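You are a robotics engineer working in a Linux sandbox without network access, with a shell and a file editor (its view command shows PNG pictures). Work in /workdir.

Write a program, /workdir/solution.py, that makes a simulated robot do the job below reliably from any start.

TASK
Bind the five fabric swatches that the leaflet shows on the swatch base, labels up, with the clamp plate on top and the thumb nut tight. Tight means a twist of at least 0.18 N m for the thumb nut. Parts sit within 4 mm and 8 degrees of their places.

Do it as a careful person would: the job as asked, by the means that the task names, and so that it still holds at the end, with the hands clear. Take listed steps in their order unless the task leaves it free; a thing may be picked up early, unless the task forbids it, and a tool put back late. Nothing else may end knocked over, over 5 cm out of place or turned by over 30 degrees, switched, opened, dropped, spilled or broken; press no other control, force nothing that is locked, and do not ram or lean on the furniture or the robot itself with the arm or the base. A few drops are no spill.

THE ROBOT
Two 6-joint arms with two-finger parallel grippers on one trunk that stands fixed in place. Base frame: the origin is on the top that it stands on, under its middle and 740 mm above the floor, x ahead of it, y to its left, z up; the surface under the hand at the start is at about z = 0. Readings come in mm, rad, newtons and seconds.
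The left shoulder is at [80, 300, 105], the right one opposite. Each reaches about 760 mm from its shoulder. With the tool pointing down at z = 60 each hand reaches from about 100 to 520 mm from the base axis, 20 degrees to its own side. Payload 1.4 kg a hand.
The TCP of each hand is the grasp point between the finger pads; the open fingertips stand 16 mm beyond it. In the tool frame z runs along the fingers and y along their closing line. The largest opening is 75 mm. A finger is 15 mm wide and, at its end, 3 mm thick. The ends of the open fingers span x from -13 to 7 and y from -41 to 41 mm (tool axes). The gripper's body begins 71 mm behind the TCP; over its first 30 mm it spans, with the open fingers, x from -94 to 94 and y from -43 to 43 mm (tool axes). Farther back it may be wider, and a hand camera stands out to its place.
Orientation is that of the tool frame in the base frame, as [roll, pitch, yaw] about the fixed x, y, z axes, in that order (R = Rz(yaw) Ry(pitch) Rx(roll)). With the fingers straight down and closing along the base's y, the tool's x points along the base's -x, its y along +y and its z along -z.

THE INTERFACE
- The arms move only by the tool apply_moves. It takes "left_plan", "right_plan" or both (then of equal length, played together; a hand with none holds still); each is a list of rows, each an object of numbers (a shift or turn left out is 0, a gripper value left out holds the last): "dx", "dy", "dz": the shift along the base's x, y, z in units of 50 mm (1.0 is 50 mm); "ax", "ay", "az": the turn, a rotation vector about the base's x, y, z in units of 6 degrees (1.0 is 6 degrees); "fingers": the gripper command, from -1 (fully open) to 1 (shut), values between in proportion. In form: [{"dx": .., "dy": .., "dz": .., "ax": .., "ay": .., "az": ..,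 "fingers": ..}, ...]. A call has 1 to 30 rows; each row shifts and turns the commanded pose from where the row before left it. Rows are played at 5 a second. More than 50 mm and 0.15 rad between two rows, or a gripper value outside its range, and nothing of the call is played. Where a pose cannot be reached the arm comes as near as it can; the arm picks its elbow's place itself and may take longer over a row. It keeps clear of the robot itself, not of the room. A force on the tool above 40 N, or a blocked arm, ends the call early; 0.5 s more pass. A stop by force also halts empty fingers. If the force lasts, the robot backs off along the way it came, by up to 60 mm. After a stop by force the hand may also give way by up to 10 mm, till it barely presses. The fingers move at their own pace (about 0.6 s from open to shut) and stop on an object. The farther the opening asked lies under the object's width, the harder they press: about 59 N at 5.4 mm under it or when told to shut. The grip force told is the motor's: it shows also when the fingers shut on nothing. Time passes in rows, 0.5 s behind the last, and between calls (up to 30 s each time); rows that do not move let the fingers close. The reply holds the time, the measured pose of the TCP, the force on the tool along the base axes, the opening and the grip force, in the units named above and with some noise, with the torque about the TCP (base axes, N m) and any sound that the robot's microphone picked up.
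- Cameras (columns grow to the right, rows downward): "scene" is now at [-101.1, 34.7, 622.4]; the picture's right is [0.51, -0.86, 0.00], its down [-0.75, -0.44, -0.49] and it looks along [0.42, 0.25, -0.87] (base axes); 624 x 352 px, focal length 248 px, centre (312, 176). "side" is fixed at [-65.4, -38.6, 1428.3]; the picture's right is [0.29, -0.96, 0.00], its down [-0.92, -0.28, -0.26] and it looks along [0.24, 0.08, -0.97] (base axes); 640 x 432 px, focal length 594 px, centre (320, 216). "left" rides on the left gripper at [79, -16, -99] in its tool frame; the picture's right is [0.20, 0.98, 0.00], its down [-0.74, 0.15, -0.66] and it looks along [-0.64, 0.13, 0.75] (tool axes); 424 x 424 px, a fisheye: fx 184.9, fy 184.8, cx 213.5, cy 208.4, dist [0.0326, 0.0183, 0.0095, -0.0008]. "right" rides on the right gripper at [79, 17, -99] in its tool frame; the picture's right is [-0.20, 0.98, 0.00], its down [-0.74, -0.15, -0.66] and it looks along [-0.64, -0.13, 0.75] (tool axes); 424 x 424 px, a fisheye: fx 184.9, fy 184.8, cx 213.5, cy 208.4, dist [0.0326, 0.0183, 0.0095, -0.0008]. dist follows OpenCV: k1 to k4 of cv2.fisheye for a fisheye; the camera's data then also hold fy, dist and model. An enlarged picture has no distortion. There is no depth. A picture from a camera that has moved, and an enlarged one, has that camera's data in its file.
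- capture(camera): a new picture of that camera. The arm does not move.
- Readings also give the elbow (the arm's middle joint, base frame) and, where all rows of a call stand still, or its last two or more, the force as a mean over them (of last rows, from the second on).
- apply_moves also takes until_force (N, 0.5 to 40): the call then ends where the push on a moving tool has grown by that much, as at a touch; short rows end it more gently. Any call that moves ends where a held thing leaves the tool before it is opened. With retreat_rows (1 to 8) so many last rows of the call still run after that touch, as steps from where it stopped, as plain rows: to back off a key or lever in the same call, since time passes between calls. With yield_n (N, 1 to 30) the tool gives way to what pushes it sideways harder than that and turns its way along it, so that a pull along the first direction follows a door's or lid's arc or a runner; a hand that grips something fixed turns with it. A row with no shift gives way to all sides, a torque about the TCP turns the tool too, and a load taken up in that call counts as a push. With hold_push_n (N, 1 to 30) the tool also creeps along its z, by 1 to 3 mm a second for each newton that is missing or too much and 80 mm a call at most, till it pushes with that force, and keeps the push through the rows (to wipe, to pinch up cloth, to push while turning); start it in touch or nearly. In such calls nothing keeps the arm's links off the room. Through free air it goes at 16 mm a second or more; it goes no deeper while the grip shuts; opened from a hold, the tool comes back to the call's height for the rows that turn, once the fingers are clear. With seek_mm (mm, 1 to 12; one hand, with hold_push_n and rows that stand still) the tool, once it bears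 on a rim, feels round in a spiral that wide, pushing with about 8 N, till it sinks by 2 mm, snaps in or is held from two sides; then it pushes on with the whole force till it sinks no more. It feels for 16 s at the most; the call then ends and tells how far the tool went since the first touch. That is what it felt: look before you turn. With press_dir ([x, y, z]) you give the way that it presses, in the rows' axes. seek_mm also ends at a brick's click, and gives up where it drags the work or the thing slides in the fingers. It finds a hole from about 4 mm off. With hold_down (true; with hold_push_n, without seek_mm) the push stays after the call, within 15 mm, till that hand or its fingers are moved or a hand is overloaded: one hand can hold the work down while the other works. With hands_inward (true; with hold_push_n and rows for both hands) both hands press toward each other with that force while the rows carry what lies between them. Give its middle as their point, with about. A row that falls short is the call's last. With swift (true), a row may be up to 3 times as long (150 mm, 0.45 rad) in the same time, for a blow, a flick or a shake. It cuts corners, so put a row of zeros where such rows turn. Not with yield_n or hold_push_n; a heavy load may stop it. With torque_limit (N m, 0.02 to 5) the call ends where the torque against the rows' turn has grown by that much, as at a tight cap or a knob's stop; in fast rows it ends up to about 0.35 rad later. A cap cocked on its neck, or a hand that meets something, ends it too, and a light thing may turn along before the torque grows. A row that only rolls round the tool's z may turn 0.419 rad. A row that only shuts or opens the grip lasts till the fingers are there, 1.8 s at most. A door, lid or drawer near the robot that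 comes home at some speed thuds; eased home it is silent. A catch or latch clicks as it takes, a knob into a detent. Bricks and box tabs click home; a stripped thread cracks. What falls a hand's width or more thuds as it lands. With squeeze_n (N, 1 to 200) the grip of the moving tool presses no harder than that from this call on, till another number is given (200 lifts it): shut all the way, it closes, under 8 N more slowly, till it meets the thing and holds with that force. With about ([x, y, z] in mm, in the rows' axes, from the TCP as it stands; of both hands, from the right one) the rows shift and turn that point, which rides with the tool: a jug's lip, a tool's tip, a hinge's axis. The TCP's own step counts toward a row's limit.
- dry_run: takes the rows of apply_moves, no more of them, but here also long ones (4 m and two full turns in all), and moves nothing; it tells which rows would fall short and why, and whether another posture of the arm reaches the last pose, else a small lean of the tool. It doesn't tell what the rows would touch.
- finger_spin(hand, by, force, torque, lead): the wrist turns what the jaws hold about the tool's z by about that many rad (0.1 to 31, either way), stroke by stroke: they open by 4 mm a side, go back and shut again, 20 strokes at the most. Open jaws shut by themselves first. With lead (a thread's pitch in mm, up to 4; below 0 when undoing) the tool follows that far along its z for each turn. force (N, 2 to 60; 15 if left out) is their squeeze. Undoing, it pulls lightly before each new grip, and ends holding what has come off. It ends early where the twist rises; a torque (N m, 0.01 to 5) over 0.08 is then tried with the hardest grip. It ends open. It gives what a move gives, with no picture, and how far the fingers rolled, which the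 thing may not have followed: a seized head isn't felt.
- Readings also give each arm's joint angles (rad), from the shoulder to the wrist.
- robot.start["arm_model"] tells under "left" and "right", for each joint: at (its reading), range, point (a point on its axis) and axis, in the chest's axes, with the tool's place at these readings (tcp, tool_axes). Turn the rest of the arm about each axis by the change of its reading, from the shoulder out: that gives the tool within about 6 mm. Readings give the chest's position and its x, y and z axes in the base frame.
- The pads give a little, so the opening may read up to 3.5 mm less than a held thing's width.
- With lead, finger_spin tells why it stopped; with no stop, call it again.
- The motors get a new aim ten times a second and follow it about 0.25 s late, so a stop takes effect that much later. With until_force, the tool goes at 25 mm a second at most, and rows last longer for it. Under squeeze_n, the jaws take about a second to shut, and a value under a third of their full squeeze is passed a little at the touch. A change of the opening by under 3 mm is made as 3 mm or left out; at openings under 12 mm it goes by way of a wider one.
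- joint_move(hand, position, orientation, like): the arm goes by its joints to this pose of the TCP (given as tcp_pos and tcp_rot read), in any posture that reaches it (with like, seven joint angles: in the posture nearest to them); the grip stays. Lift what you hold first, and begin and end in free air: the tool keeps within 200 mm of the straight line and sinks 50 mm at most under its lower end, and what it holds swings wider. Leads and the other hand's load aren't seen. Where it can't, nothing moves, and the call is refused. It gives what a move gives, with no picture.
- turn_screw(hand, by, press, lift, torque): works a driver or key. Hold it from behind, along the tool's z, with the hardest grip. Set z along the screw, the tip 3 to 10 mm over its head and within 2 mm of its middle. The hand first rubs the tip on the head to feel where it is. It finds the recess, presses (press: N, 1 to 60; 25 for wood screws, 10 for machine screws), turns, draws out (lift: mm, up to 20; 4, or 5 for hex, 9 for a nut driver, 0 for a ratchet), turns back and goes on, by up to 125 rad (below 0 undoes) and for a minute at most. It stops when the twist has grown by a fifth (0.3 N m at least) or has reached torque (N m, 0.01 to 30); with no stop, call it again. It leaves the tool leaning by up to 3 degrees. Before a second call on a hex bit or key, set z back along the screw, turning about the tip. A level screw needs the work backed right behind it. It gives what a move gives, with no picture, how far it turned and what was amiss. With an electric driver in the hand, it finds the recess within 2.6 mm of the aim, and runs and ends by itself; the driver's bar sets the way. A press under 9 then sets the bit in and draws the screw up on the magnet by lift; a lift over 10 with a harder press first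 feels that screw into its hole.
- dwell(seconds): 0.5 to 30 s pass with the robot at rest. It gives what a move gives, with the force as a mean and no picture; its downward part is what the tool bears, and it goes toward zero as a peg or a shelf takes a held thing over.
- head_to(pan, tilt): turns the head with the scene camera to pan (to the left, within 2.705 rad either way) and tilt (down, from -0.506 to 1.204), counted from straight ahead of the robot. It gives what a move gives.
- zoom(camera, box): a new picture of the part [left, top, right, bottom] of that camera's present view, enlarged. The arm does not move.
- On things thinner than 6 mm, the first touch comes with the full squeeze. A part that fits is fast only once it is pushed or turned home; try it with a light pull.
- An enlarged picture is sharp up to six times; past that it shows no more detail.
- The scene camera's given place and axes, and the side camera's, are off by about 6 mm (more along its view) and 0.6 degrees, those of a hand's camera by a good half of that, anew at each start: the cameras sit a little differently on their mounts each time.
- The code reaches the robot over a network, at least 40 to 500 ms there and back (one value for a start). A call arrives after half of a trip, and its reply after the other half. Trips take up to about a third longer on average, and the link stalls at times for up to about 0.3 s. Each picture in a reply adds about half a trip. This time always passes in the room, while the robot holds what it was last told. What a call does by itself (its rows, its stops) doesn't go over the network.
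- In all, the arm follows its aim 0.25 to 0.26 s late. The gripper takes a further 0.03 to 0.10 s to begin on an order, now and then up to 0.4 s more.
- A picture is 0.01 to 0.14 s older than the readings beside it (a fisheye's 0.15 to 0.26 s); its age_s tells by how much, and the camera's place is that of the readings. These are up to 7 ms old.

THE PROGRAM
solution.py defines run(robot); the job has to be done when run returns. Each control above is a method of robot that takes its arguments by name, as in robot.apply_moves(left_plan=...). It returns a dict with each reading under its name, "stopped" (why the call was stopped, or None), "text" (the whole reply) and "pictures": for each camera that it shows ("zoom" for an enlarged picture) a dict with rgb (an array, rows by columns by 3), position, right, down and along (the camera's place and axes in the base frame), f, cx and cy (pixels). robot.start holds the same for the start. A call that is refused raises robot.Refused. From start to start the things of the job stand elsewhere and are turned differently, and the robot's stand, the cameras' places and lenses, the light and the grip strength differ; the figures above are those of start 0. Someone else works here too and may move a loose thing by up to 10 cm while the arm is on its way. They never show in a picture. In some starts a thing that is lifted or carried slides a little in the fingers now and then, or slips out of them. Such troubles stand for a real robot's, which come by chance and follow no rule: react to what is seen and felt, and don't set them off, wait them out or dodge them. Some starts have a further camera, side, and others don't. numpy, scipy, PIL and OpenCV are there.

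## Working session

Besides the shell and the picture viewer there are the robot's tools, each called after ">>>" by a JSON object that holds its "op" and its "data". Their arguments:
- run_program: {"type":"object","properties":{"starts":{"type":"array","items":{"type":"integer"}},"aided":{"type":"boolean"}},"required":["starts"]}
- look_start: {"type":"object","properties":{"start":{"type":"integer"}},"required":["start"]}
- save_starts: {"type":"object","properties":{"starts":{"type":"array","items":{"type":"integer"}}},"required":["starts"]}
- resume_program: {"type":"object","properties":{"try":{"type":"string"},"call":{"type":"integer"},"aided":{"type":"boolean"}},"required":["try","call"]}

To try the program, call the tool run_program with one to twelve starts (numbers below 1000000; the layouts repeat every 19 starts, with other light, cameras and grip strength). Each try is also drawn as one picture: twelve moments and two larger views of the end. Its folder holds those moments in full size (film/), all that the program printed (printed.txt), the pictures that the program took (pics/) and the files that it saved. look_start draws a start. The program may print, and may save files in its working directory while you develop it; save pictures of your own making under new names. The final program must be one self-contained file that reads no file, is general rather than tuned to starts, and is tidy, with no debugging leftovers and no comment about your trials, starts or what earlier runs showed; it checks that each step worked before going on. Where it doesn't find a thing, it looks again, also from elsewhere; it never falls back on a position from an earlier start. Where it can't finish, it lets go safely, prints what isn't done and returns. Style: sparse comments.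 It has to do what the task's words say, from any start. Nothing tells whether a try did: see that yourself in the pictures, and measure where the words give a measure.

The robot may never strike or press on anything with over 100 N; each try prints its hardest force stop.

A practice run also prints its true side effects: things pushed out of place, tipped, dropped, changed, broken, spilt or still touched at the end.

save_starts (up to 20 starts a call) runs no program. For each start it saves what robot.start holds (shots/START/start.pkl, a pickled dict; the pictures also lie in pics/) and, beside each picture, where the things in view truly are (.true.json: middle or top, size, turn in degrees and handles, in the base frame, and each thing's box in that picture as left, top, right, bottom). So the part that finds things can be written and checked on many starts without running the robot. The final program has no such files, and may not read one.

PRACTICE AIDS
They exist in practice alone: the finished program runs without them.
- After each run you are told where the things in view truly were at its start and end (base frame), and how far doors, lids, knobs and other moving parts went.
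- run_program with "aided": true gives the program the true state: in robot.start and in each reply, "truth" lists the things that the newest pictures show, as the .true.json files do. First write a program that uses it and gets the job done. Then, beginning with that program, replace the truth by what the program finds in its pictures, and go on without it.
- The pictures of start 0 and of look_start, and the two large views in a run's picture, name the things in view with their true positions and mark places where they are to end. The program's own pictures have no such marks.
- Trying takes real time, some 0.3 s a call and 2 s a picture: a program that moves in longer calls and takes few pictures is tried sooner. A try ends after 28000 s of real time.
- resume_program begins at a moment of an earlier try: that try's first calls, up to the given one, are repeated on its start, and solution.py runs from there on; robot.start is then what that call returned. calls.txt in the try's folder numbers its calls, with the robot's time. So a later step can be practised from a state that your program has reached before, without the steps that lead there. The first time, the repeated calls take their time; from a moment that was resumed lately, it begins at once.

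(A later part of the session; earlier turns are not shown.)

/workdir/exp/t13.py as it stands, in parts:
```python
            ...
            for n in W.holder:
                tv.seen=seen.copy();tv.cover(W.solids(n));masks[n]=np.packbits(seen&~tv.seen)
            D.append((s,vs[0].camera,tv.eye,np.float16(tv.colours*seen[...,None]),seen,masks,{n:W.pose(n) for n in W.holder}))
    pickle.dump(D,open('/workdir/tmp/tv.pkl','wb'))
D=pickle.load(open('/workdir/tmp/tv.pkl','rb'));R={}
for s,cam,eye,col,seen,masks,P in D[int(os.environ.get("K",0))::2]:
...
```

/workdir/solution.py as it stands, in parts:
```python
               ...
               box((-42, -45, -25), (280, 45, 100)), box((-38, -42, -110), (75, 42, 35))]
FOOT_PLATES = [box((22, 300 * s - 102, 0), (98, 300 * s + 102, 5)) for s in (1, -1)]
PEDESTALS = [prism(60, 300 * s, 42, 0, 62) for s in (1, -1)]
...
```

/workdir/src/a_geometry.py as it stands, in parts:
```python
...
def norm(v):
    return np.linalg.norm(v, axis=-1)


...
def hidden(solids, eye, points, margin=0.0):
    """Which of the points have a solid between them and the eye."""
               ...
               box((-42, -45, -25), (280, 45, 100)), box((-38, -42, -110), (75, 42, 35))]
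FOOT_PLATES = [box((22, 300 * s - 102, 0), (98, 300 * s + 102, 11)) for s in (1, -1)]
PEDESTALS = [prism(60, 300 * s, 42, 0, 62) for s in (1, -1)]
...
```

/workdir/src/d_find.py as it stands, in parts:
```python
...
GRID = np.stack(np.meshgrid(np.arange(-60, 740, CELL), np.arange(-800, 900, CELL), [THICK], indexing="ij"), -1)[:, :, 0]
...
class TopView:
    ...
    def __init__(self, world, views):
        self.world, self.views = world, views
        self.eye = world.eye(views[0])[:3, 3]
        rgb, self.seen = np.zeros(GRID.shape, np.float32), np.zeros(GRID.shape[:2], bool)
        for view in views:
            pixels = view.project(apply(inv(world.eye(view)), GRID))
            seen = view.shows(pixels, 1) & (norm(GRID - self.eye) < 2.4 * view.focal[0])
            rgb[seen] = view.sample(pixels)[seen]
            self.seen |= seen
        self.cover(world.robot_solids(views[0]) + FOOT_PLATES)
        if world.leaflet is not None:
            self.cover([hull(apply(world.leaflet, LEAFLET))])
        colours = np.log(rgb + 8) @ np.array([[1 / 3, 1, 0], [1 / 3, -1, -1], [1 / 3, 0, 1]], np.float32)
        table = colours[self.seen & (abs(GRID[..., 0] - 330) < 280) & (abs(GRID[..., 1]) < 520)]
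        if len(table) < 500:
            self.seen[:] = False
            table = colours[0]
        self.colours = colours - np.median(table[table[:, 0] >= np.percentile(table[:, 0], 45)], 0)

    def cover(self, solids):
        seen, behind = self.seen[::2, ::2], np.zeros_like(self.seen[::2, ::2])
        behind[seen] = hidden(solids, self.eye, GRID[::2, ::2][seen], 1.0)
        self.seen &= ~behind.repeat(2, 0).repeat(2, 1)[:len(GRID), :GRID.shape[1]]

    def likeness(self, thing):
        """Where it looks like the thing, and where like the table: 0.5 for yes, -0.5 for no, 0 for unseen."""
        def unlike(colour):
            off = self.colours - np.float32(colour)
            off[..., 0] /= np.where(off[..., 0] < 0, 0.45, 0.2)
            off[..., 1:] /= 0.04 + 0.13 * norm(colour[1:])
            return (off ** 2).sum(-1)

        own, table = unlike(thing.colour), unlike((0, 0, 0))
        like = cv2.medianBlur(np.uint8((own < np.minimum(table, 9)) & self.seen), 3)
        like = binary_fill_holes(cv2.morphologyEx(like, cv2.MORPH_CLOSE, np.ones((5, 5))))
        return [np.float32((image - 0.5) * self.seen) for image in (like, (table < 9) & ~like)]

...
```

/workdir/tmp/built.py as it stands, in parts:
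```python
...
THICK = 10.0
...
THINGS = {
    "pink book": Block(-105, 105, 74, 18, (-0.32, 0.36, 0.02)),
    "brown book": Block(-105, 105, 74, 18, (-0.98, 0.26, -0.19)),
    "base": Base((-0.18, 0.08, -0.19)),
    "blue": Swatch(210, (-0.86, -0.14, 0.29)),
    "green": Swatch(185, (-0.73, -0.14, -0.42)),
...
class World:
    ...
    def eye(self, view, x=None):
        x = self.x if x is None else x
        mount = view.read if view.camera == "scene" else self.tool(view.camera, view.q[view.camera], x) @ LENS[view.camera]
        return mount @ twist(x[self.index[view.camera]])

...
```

View /workdir/tmp/a.png

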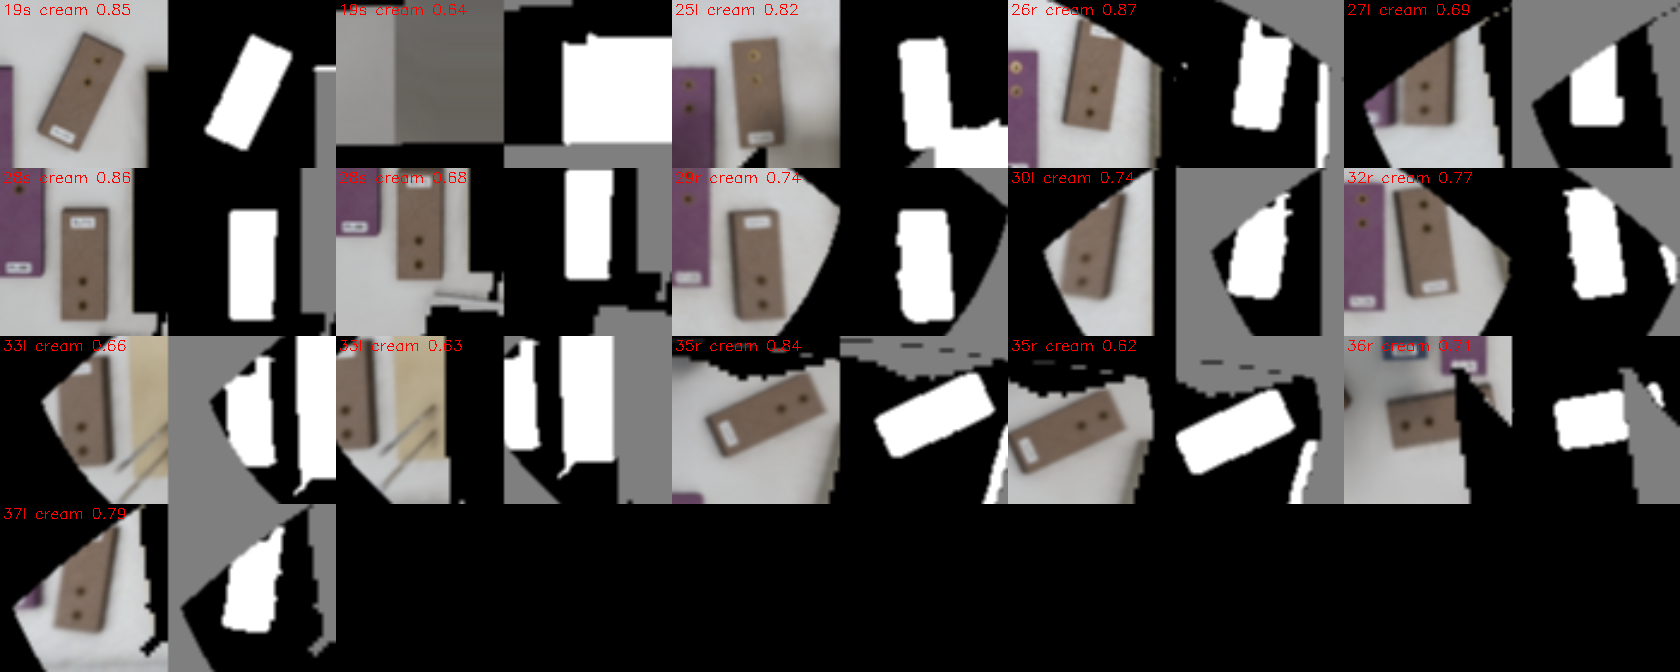

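```bash
cd /workdir; python3 - <<'E'
p='src/d_find.py';s=open(p).read()
i=s.index('    def cover');j=s.index('        like = binary_fill')
s=s[:i]+'''    def cover(self, solids):
        seen, behind = self.seen[::2, ::2], np.zeros_like(self.seen[::2, ::2])
        below = self.eye + (GRID[::2, ::2][seen] - self.eye) * (self.eye[2] + 4) / (self.eye[2] - THICK)
        behind[seen] = hidden(solids, self.eye, below, 2.0)
        self.seen &= ~behind.repeat(2, 0).repeat(2, 1)[:len(GRID), :GRID.shape[1]]

    def unlike(self, colour):
        off = self.colours - np.float32(colour)
        off[..., 0] /= np.where(off[..., 0] < 0, 0.45, 0.2)
        off[..., 1:] /= 0.04 + 0.13 * norm(colour[1:])
        return (off ** 2).sum(-1)

    def likeness(self, thing):
        """Where it looks like the thing, and where like the table: 0.5 for yes, -0.5 for no, 0 for unseen."""
        own, table = self.unlike(thing.colour), self.unlike((0, 0, 0))
        like = cv2.medianBlur(np.uint8((own < table) & (own < np.minimum(self.nearest + 4, 9)) & self.seen), 3)
'''+s[j:]
s=s.replace('''45)], 0)
''','''45)], 0)
        self.nearest = np.min([self.unlike(thing.colour) for thing in THINGS.values()], 0)
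''')
open(p,'w').write(s)
p='src/a_geometry.py';s=open(p).read()
s=s.replace("300 * s + 102, 11))","300 * s + 102, 5))")
open(p,'w').write(s)
E
cd exp; sed -i 's/tv.seen=seen.copy()$/tv.seen=seen.copy();tv.nearest=np.min([tv.unlike(t.colour) for t in THINGS.values()],0)/' t13.py; grep -n nearest t13.py | head; sed -i 's/^D=pickle.load/if len(sys.argv)>1: sys.exit()\nD=pickle.load/' t13.py; OMP_NUM_THREADS=1 python3 t13.py new; (K=0 OMP_NUM_THREADS=1 python3 t13.py > /tmp/k0 &  K=1 OMP_NUM_THREADS=1 python3 t13.py > /tmp/k1; wait); cat /tmp/k0 /tmp/k1 | grep -E "cream|grey|book|nut|base|brown|plate"
```

```text
23:    tv=TopView.__new__(TopView);tv.eye=eye;tv.colours=np.float32(col);tv.seen=seen.copy();tv.nearest=np.min([tv.unlike(t.colour) for t in THINGS.values()],0)
21 scene pink book 0.00; 21 right pink book 0.00; 22 left cream 0.00; 23 right base 0.00; 24 left grey 0.00; 26 left brown book 0.00; 28 left grey 0.00; 31 right nut 0.00; 35 right pink book 0.00; ('base', False)        8 true [0.   0.52 0.68 0.68 0.72] med 0.70 false [0.49 0.51 0.52 0.52]
('base', True)         10 true [0.77 0.86 0.86 0.87 0.89] med 0.90 false [0.46 0.46 0.49 0.53]
('brown', False)       10 true [0.78 0.8  0.81 0.88 0.92] med 0.93 false [0.58 0.58 0.58 0.59]
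('brown', True)        10 true [0.94 0.98 0.99 0.99 1.  ] med 1.00 false [0.53 0.6  0.6  0.61]
('brown book', False)  2 true [0.  0.7] med 0.35 false [0.45 0.46 0.47 0.49]
('brown book', True)   1 true [0.92] med 0.92 false [0.37 0.38 0.4  0.41]
('cream', False)       11 true [0.   0.61 0.7  0.73 0.79] med 0.81 false [0.53 0.57 0.68 0.71]
('cream', True)        10 true [0.84 0.86 0.89 0.9  0.9 ] med 0.90 false [0.49 0.58 0.63 0.65]
('grey', False)        16 true [0.   0.   0.72 0.73 0.82] med 0.88 false [0.56 0.78 0.81 0.94]
('grey', True)         4 true [0.95 0.96 1.   1.  ] med 0.98 false [0.42 0.42 0.48 0.5 ]
('nut', False)         18 true [0.   0.78 0.82 0.88 0.89] med 0.96 false [0.34 0.34 0.37 0.39]
('nut', True)          9 true [0.89 0.92 0.95 0.96 0.98] med 0.98 false [0.33 0.33 0.39 0.42]
('pink book', False)   12 true [0.   0.   0.6  0.65 0.66] med 0.66 false [0.   0.   0.52 0.62]
('pink book', True)    9 true [0.   0.71 0.72 0.74 0.74] med 0.74 false [0.   0.   0.   0.65]
('plate', False)       13 true [0.52 0.92 0.92 0.92 0.93] med 0.94 false [0.36 0.37 0.38 0.41]
('plate', True)        10 true [0.91 0.96 0.97 0.98 0.98] med 0.98 false [0.39 0.4  0.4  0.4 ]
19 left grey 0.00; 20 right nut 0.00; 23 left grey 0.00; 24 right plate 0.00; 28 right pink book 0.00; 30 right nut 0.00; 32 right nut 0.00; 33 left base 0.00; 33 left cream 0.00; 36 right nut 0.00; ('base', False)        11 true [0.   0.72 0.72 0.74 0.74] med 0.77 false [0.46 0.5  0.5  0.64]
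('base', True)         9 true [0.82 0.87 0.88 0.89 0.9 ] med 0.90 false [0.46 0.46 0.49 0.56]
('brown', False)       10 true [0.8  0.8  0.8  0.8  0.81] med 0.81 false [0.55 0.55 0.59 0.79]
('brown', True)        9 true [0.94 0.95 0.99 0.99 0.99] med 0.99 false [0.53 0.58 0.6  0.6 ]
('brown book', False)  3 true [0.63 0.65 0.66] med 0.65 false [0.44 0.46 0.48 0.51]
('brown book', True)   3 true [0.64 0.65 0.97] med 0.65 false [0.31 0.36 0.39 0.39]
('cream', False)       22 true [0.   0.54 0.59 0.66 0.72] med 0.79 false [0.58 0.59 0.64 0.74]
('cream', True)        8 true [0.93 0.94 0.94 0.95 0.96] med 0.95 false [0.53 0.53 0.57 0.58]
('grey', False)        17 true [0.   0.   0.73 0.85 0.88] med 0.90 false [0.56 0.59 0.81 0.82]
('grey', True)         6 true [0.89 0.9  0.97 1.   1.  ] med 0.98 false [0.42 0.43 0.43 0.45]
('nut', False)         15 true [0.   0.   0.   0.   0.73] med 0.91 false [0.31 0.37 0.37 0.42]
('nut', True)          7 true [0.93 0.96 0.98 0.98 0.99] med 0.98 false [0.31 0.33 0.38 0.42]
('pink book', False)   5 true [0.   0.66 0.69 0.7  0.72] med 0.69 false [0.   0.26 0.29 0.59]
('pink book', True)    6 true [0.68 0.68 0.73 0.75 0.75] med 0.74 false [0 0 0 0]
('plate', False)       14 true [0.   0.64 0.81 0.86 0.9 ] med 0.95 false [0.31 0.32 0.38 0.38]
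('plate', True)        9 true [0.87 0.9  0.92 0.93 0.94] med 0.94 false [0.37 0.37 0.38 0.39]
```

```bash
cd /workdir; cut -c1-230 runs/015_start23/printed.txt | head -60; grep -n "dry_run" -r exp/*.py | head -5
```

```text
look tips {'left': True}
look v0 {'base': True, 'green': True, 'orange': True, 'purple': True, 'brown': True, 'cream': True, 'grey': True}
look hover {'base': True, 'blue': True, 'green': True, 'purple': True, 'brown': True, 'nut': True}
look low {'nut': True}
down       t=12.0 true [218.84  54.07  19.13] lag [1.06 1.39 2.12] [ 0.07 -0.14 -0.1 ] F [-0.5, 0.31, 2.29] M [0.07, -0.02, -0.05] w 75.0 0.0 
grip       t=14.0 true [217.83  53.66  18.2 ] lag [0.06 0.99 1.22] [ 0.21 -0.05 -0.33] F [-1.21, 2.5, 1.32] M [0.06, 0.04, -0.07] w 24.3 56.9 
lifted     t=17.1 true [218.78  51.22  66.62] lag [ 0.99 -1.41 -1.38] [ 0.23 -0.18 -0.28] F [1.56, -1.33, -2.99] M [-0.04, -0.04, -0.05] w 24.3 57.0 
look nut {'nut': True}
[-1.43 -0.53 17.97] [ 1.01 -0.07 -0.34] [0.68 0.22 0.8  0.94 0.81 2.  ]
look nutside {'base': True, 'nut': True}
rel [45.97 -0.89 97.44] [  -0.08    0.83 -165.21]
look nutside {'base': True, 'nut': True}
rel [ -2.38 -22.47  96.22] [  -1.      0.86 -163.69]
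look nutside {'base': True, 'nut': False}
rel [-0.29 23.11 97.35] [  -0.85    0.96 -165.05]
(0, 0) rounds 1 [-0.07  0.25 89.44] [-0.34  0.53 86.2 ] F [6.5, -2.5, 11.5] trim [ 2.18 -0.82 -0.57]
look on {'nut': False}
(1.5, 0) rounds 4 [ 1.99 -0.37 89.61] [ 2.64  0.43 88.36] F [3.9, -0.6, 17.5] trim [ 0.98  0.71 -2.2 ]
(-1.5, 0) rounds 2 [-1.53 -0.02 89.46] [-1.29  0.56 85.89] F [7.4, -2.8, 11.2] trim [ 0.94  1.52 -1.77]
(0, 1.5) rounds 0 [-0.1   1.32 89.74] [ 0.25  1.65 88.24] F [4.7, -0.7, 16.3] trim [ 1.04  0.94 -2.48]
(0, -1.5) rounds 0 [ 0.15 -1.52 89.64] [ 0.77 -0.8  88.31] F [3.7, -2.1, 17.8] trim [ 0.88  2.   -3.24]
(3, 0) rounds 0 [ 3.11 -0.19 89.39] [ 3.32 -0.01 88.26] F [4.3, -0.9, 18.5] trim [ 0.8   1.08 -3.29]
(0, 3) rounds 1 [ 0.39  2.88 89.64] [ 0.79  3.1  88.52] F [4.3, -0.5, 18.2] trim [ 0.03  0.84 -3.68]
(0, 0) rounds 0 [-0.16  0.11 89.56] [ 0.38  0.8  88.15] F [4.5, -0.9, 19.5] trim [ 0.15  1.77 -4.22]
look on {'nut': False}
eased      t=158.9 true [355.77 146.48 106.41] lag [-0.57 -2.23  9.01] [-0.83 -0.1   0.29] F [2.49, -0.85, 14.57] M [0.04, -0.23, 0.06] w 24.3 56.8 
spin       t=190.1 true [357.16 143.64  98.82] lag [ 1.33 -1.23  0.71] [  -5.98    4.3  -163.66] F [4.7, -0.7, -0.2] M [0.01, 0.15, 0.0] w 24.7 14.9 the arm has no room for the strokes
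['fingers rolled: 2.496', 'strokes: 5', 'stopped: the arm has no room for the strokes'] 31.2 rel [ 2.36  3.42 80.75] [-1.22 -0.85 31.76]
look spun {'nut': False}
[('swatch base', [267.0, 153.0, 44.0], -94.0), ('thumb nut', [360.0, 146.0, 91.0], 100.0)]
spin       t=216.4 true [353.62 141.51  96.88] lag [-1.67 -3.43 -0.89] [  -6.05    5.75 -164.4 ] F [-0.8, 4.3, -0.8] M [-0.12, 0.0, 0.08] w 24.8 14.5 the arm has no room for the strokes
['fingers rolled: 0.052', 'strokes: 3', 'stopped: the arm has no room for the strokes'] 26.3 rel [ 5.87  5.46 78.82] [-2.25 -0.94 30.96]
look spun {'nut': False}
[('swatch base', [268.0, 152.0, 44.0], -94.0), ('thumb nut', [360.0, 146.0, 91.0], 100.0)]
spin       t=243.8 true [349.8  139.86  92.57] lag [-5.47 -5.03 -5.19] [  -5.66    5.51 -165.28] F [0.0, 0.1, 0.6] M [-0.05, 0.03, 0.06] w 23.4 9.5 the arm has no room for the strokes
['fingers rolled: 0.052', 'strokes: 3', 'stopped: the arm has no room for the strokes'] 27.4 rel [ 9.48  7.36 74.5 ] [-2.04 -0.66 30.11]
look spun {'nut': False}
[('swatch base', [268.0, 152.0, 44.0], -94.0), ('thumb nut', [360.0, 146.0, 91.0], 87.0)]
spin       t=248.2 true [343.07 138.23  92.12] lag [-12.17  -6.63  -5.49] [  -7.83    5.19 -165.73] F [2.02, -1.29, 1.02] M [0.03, -0.06, 0.02] w 6.6 0.5 the grip shut on nothing
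['fingers rolled: 0.0', 'strokes: 0', 'stopped: the grip shut on nothing'] 4.4 rel [16.54  9.56 74.1 ] [-1.91 -2.17 29.58]
look spun {'nut': False}
[('swatch base', [268.0, 152.0, 44.0], -94.0), ('thumb nut', [360.0, 146.0, 91.0], 103.0)]
```

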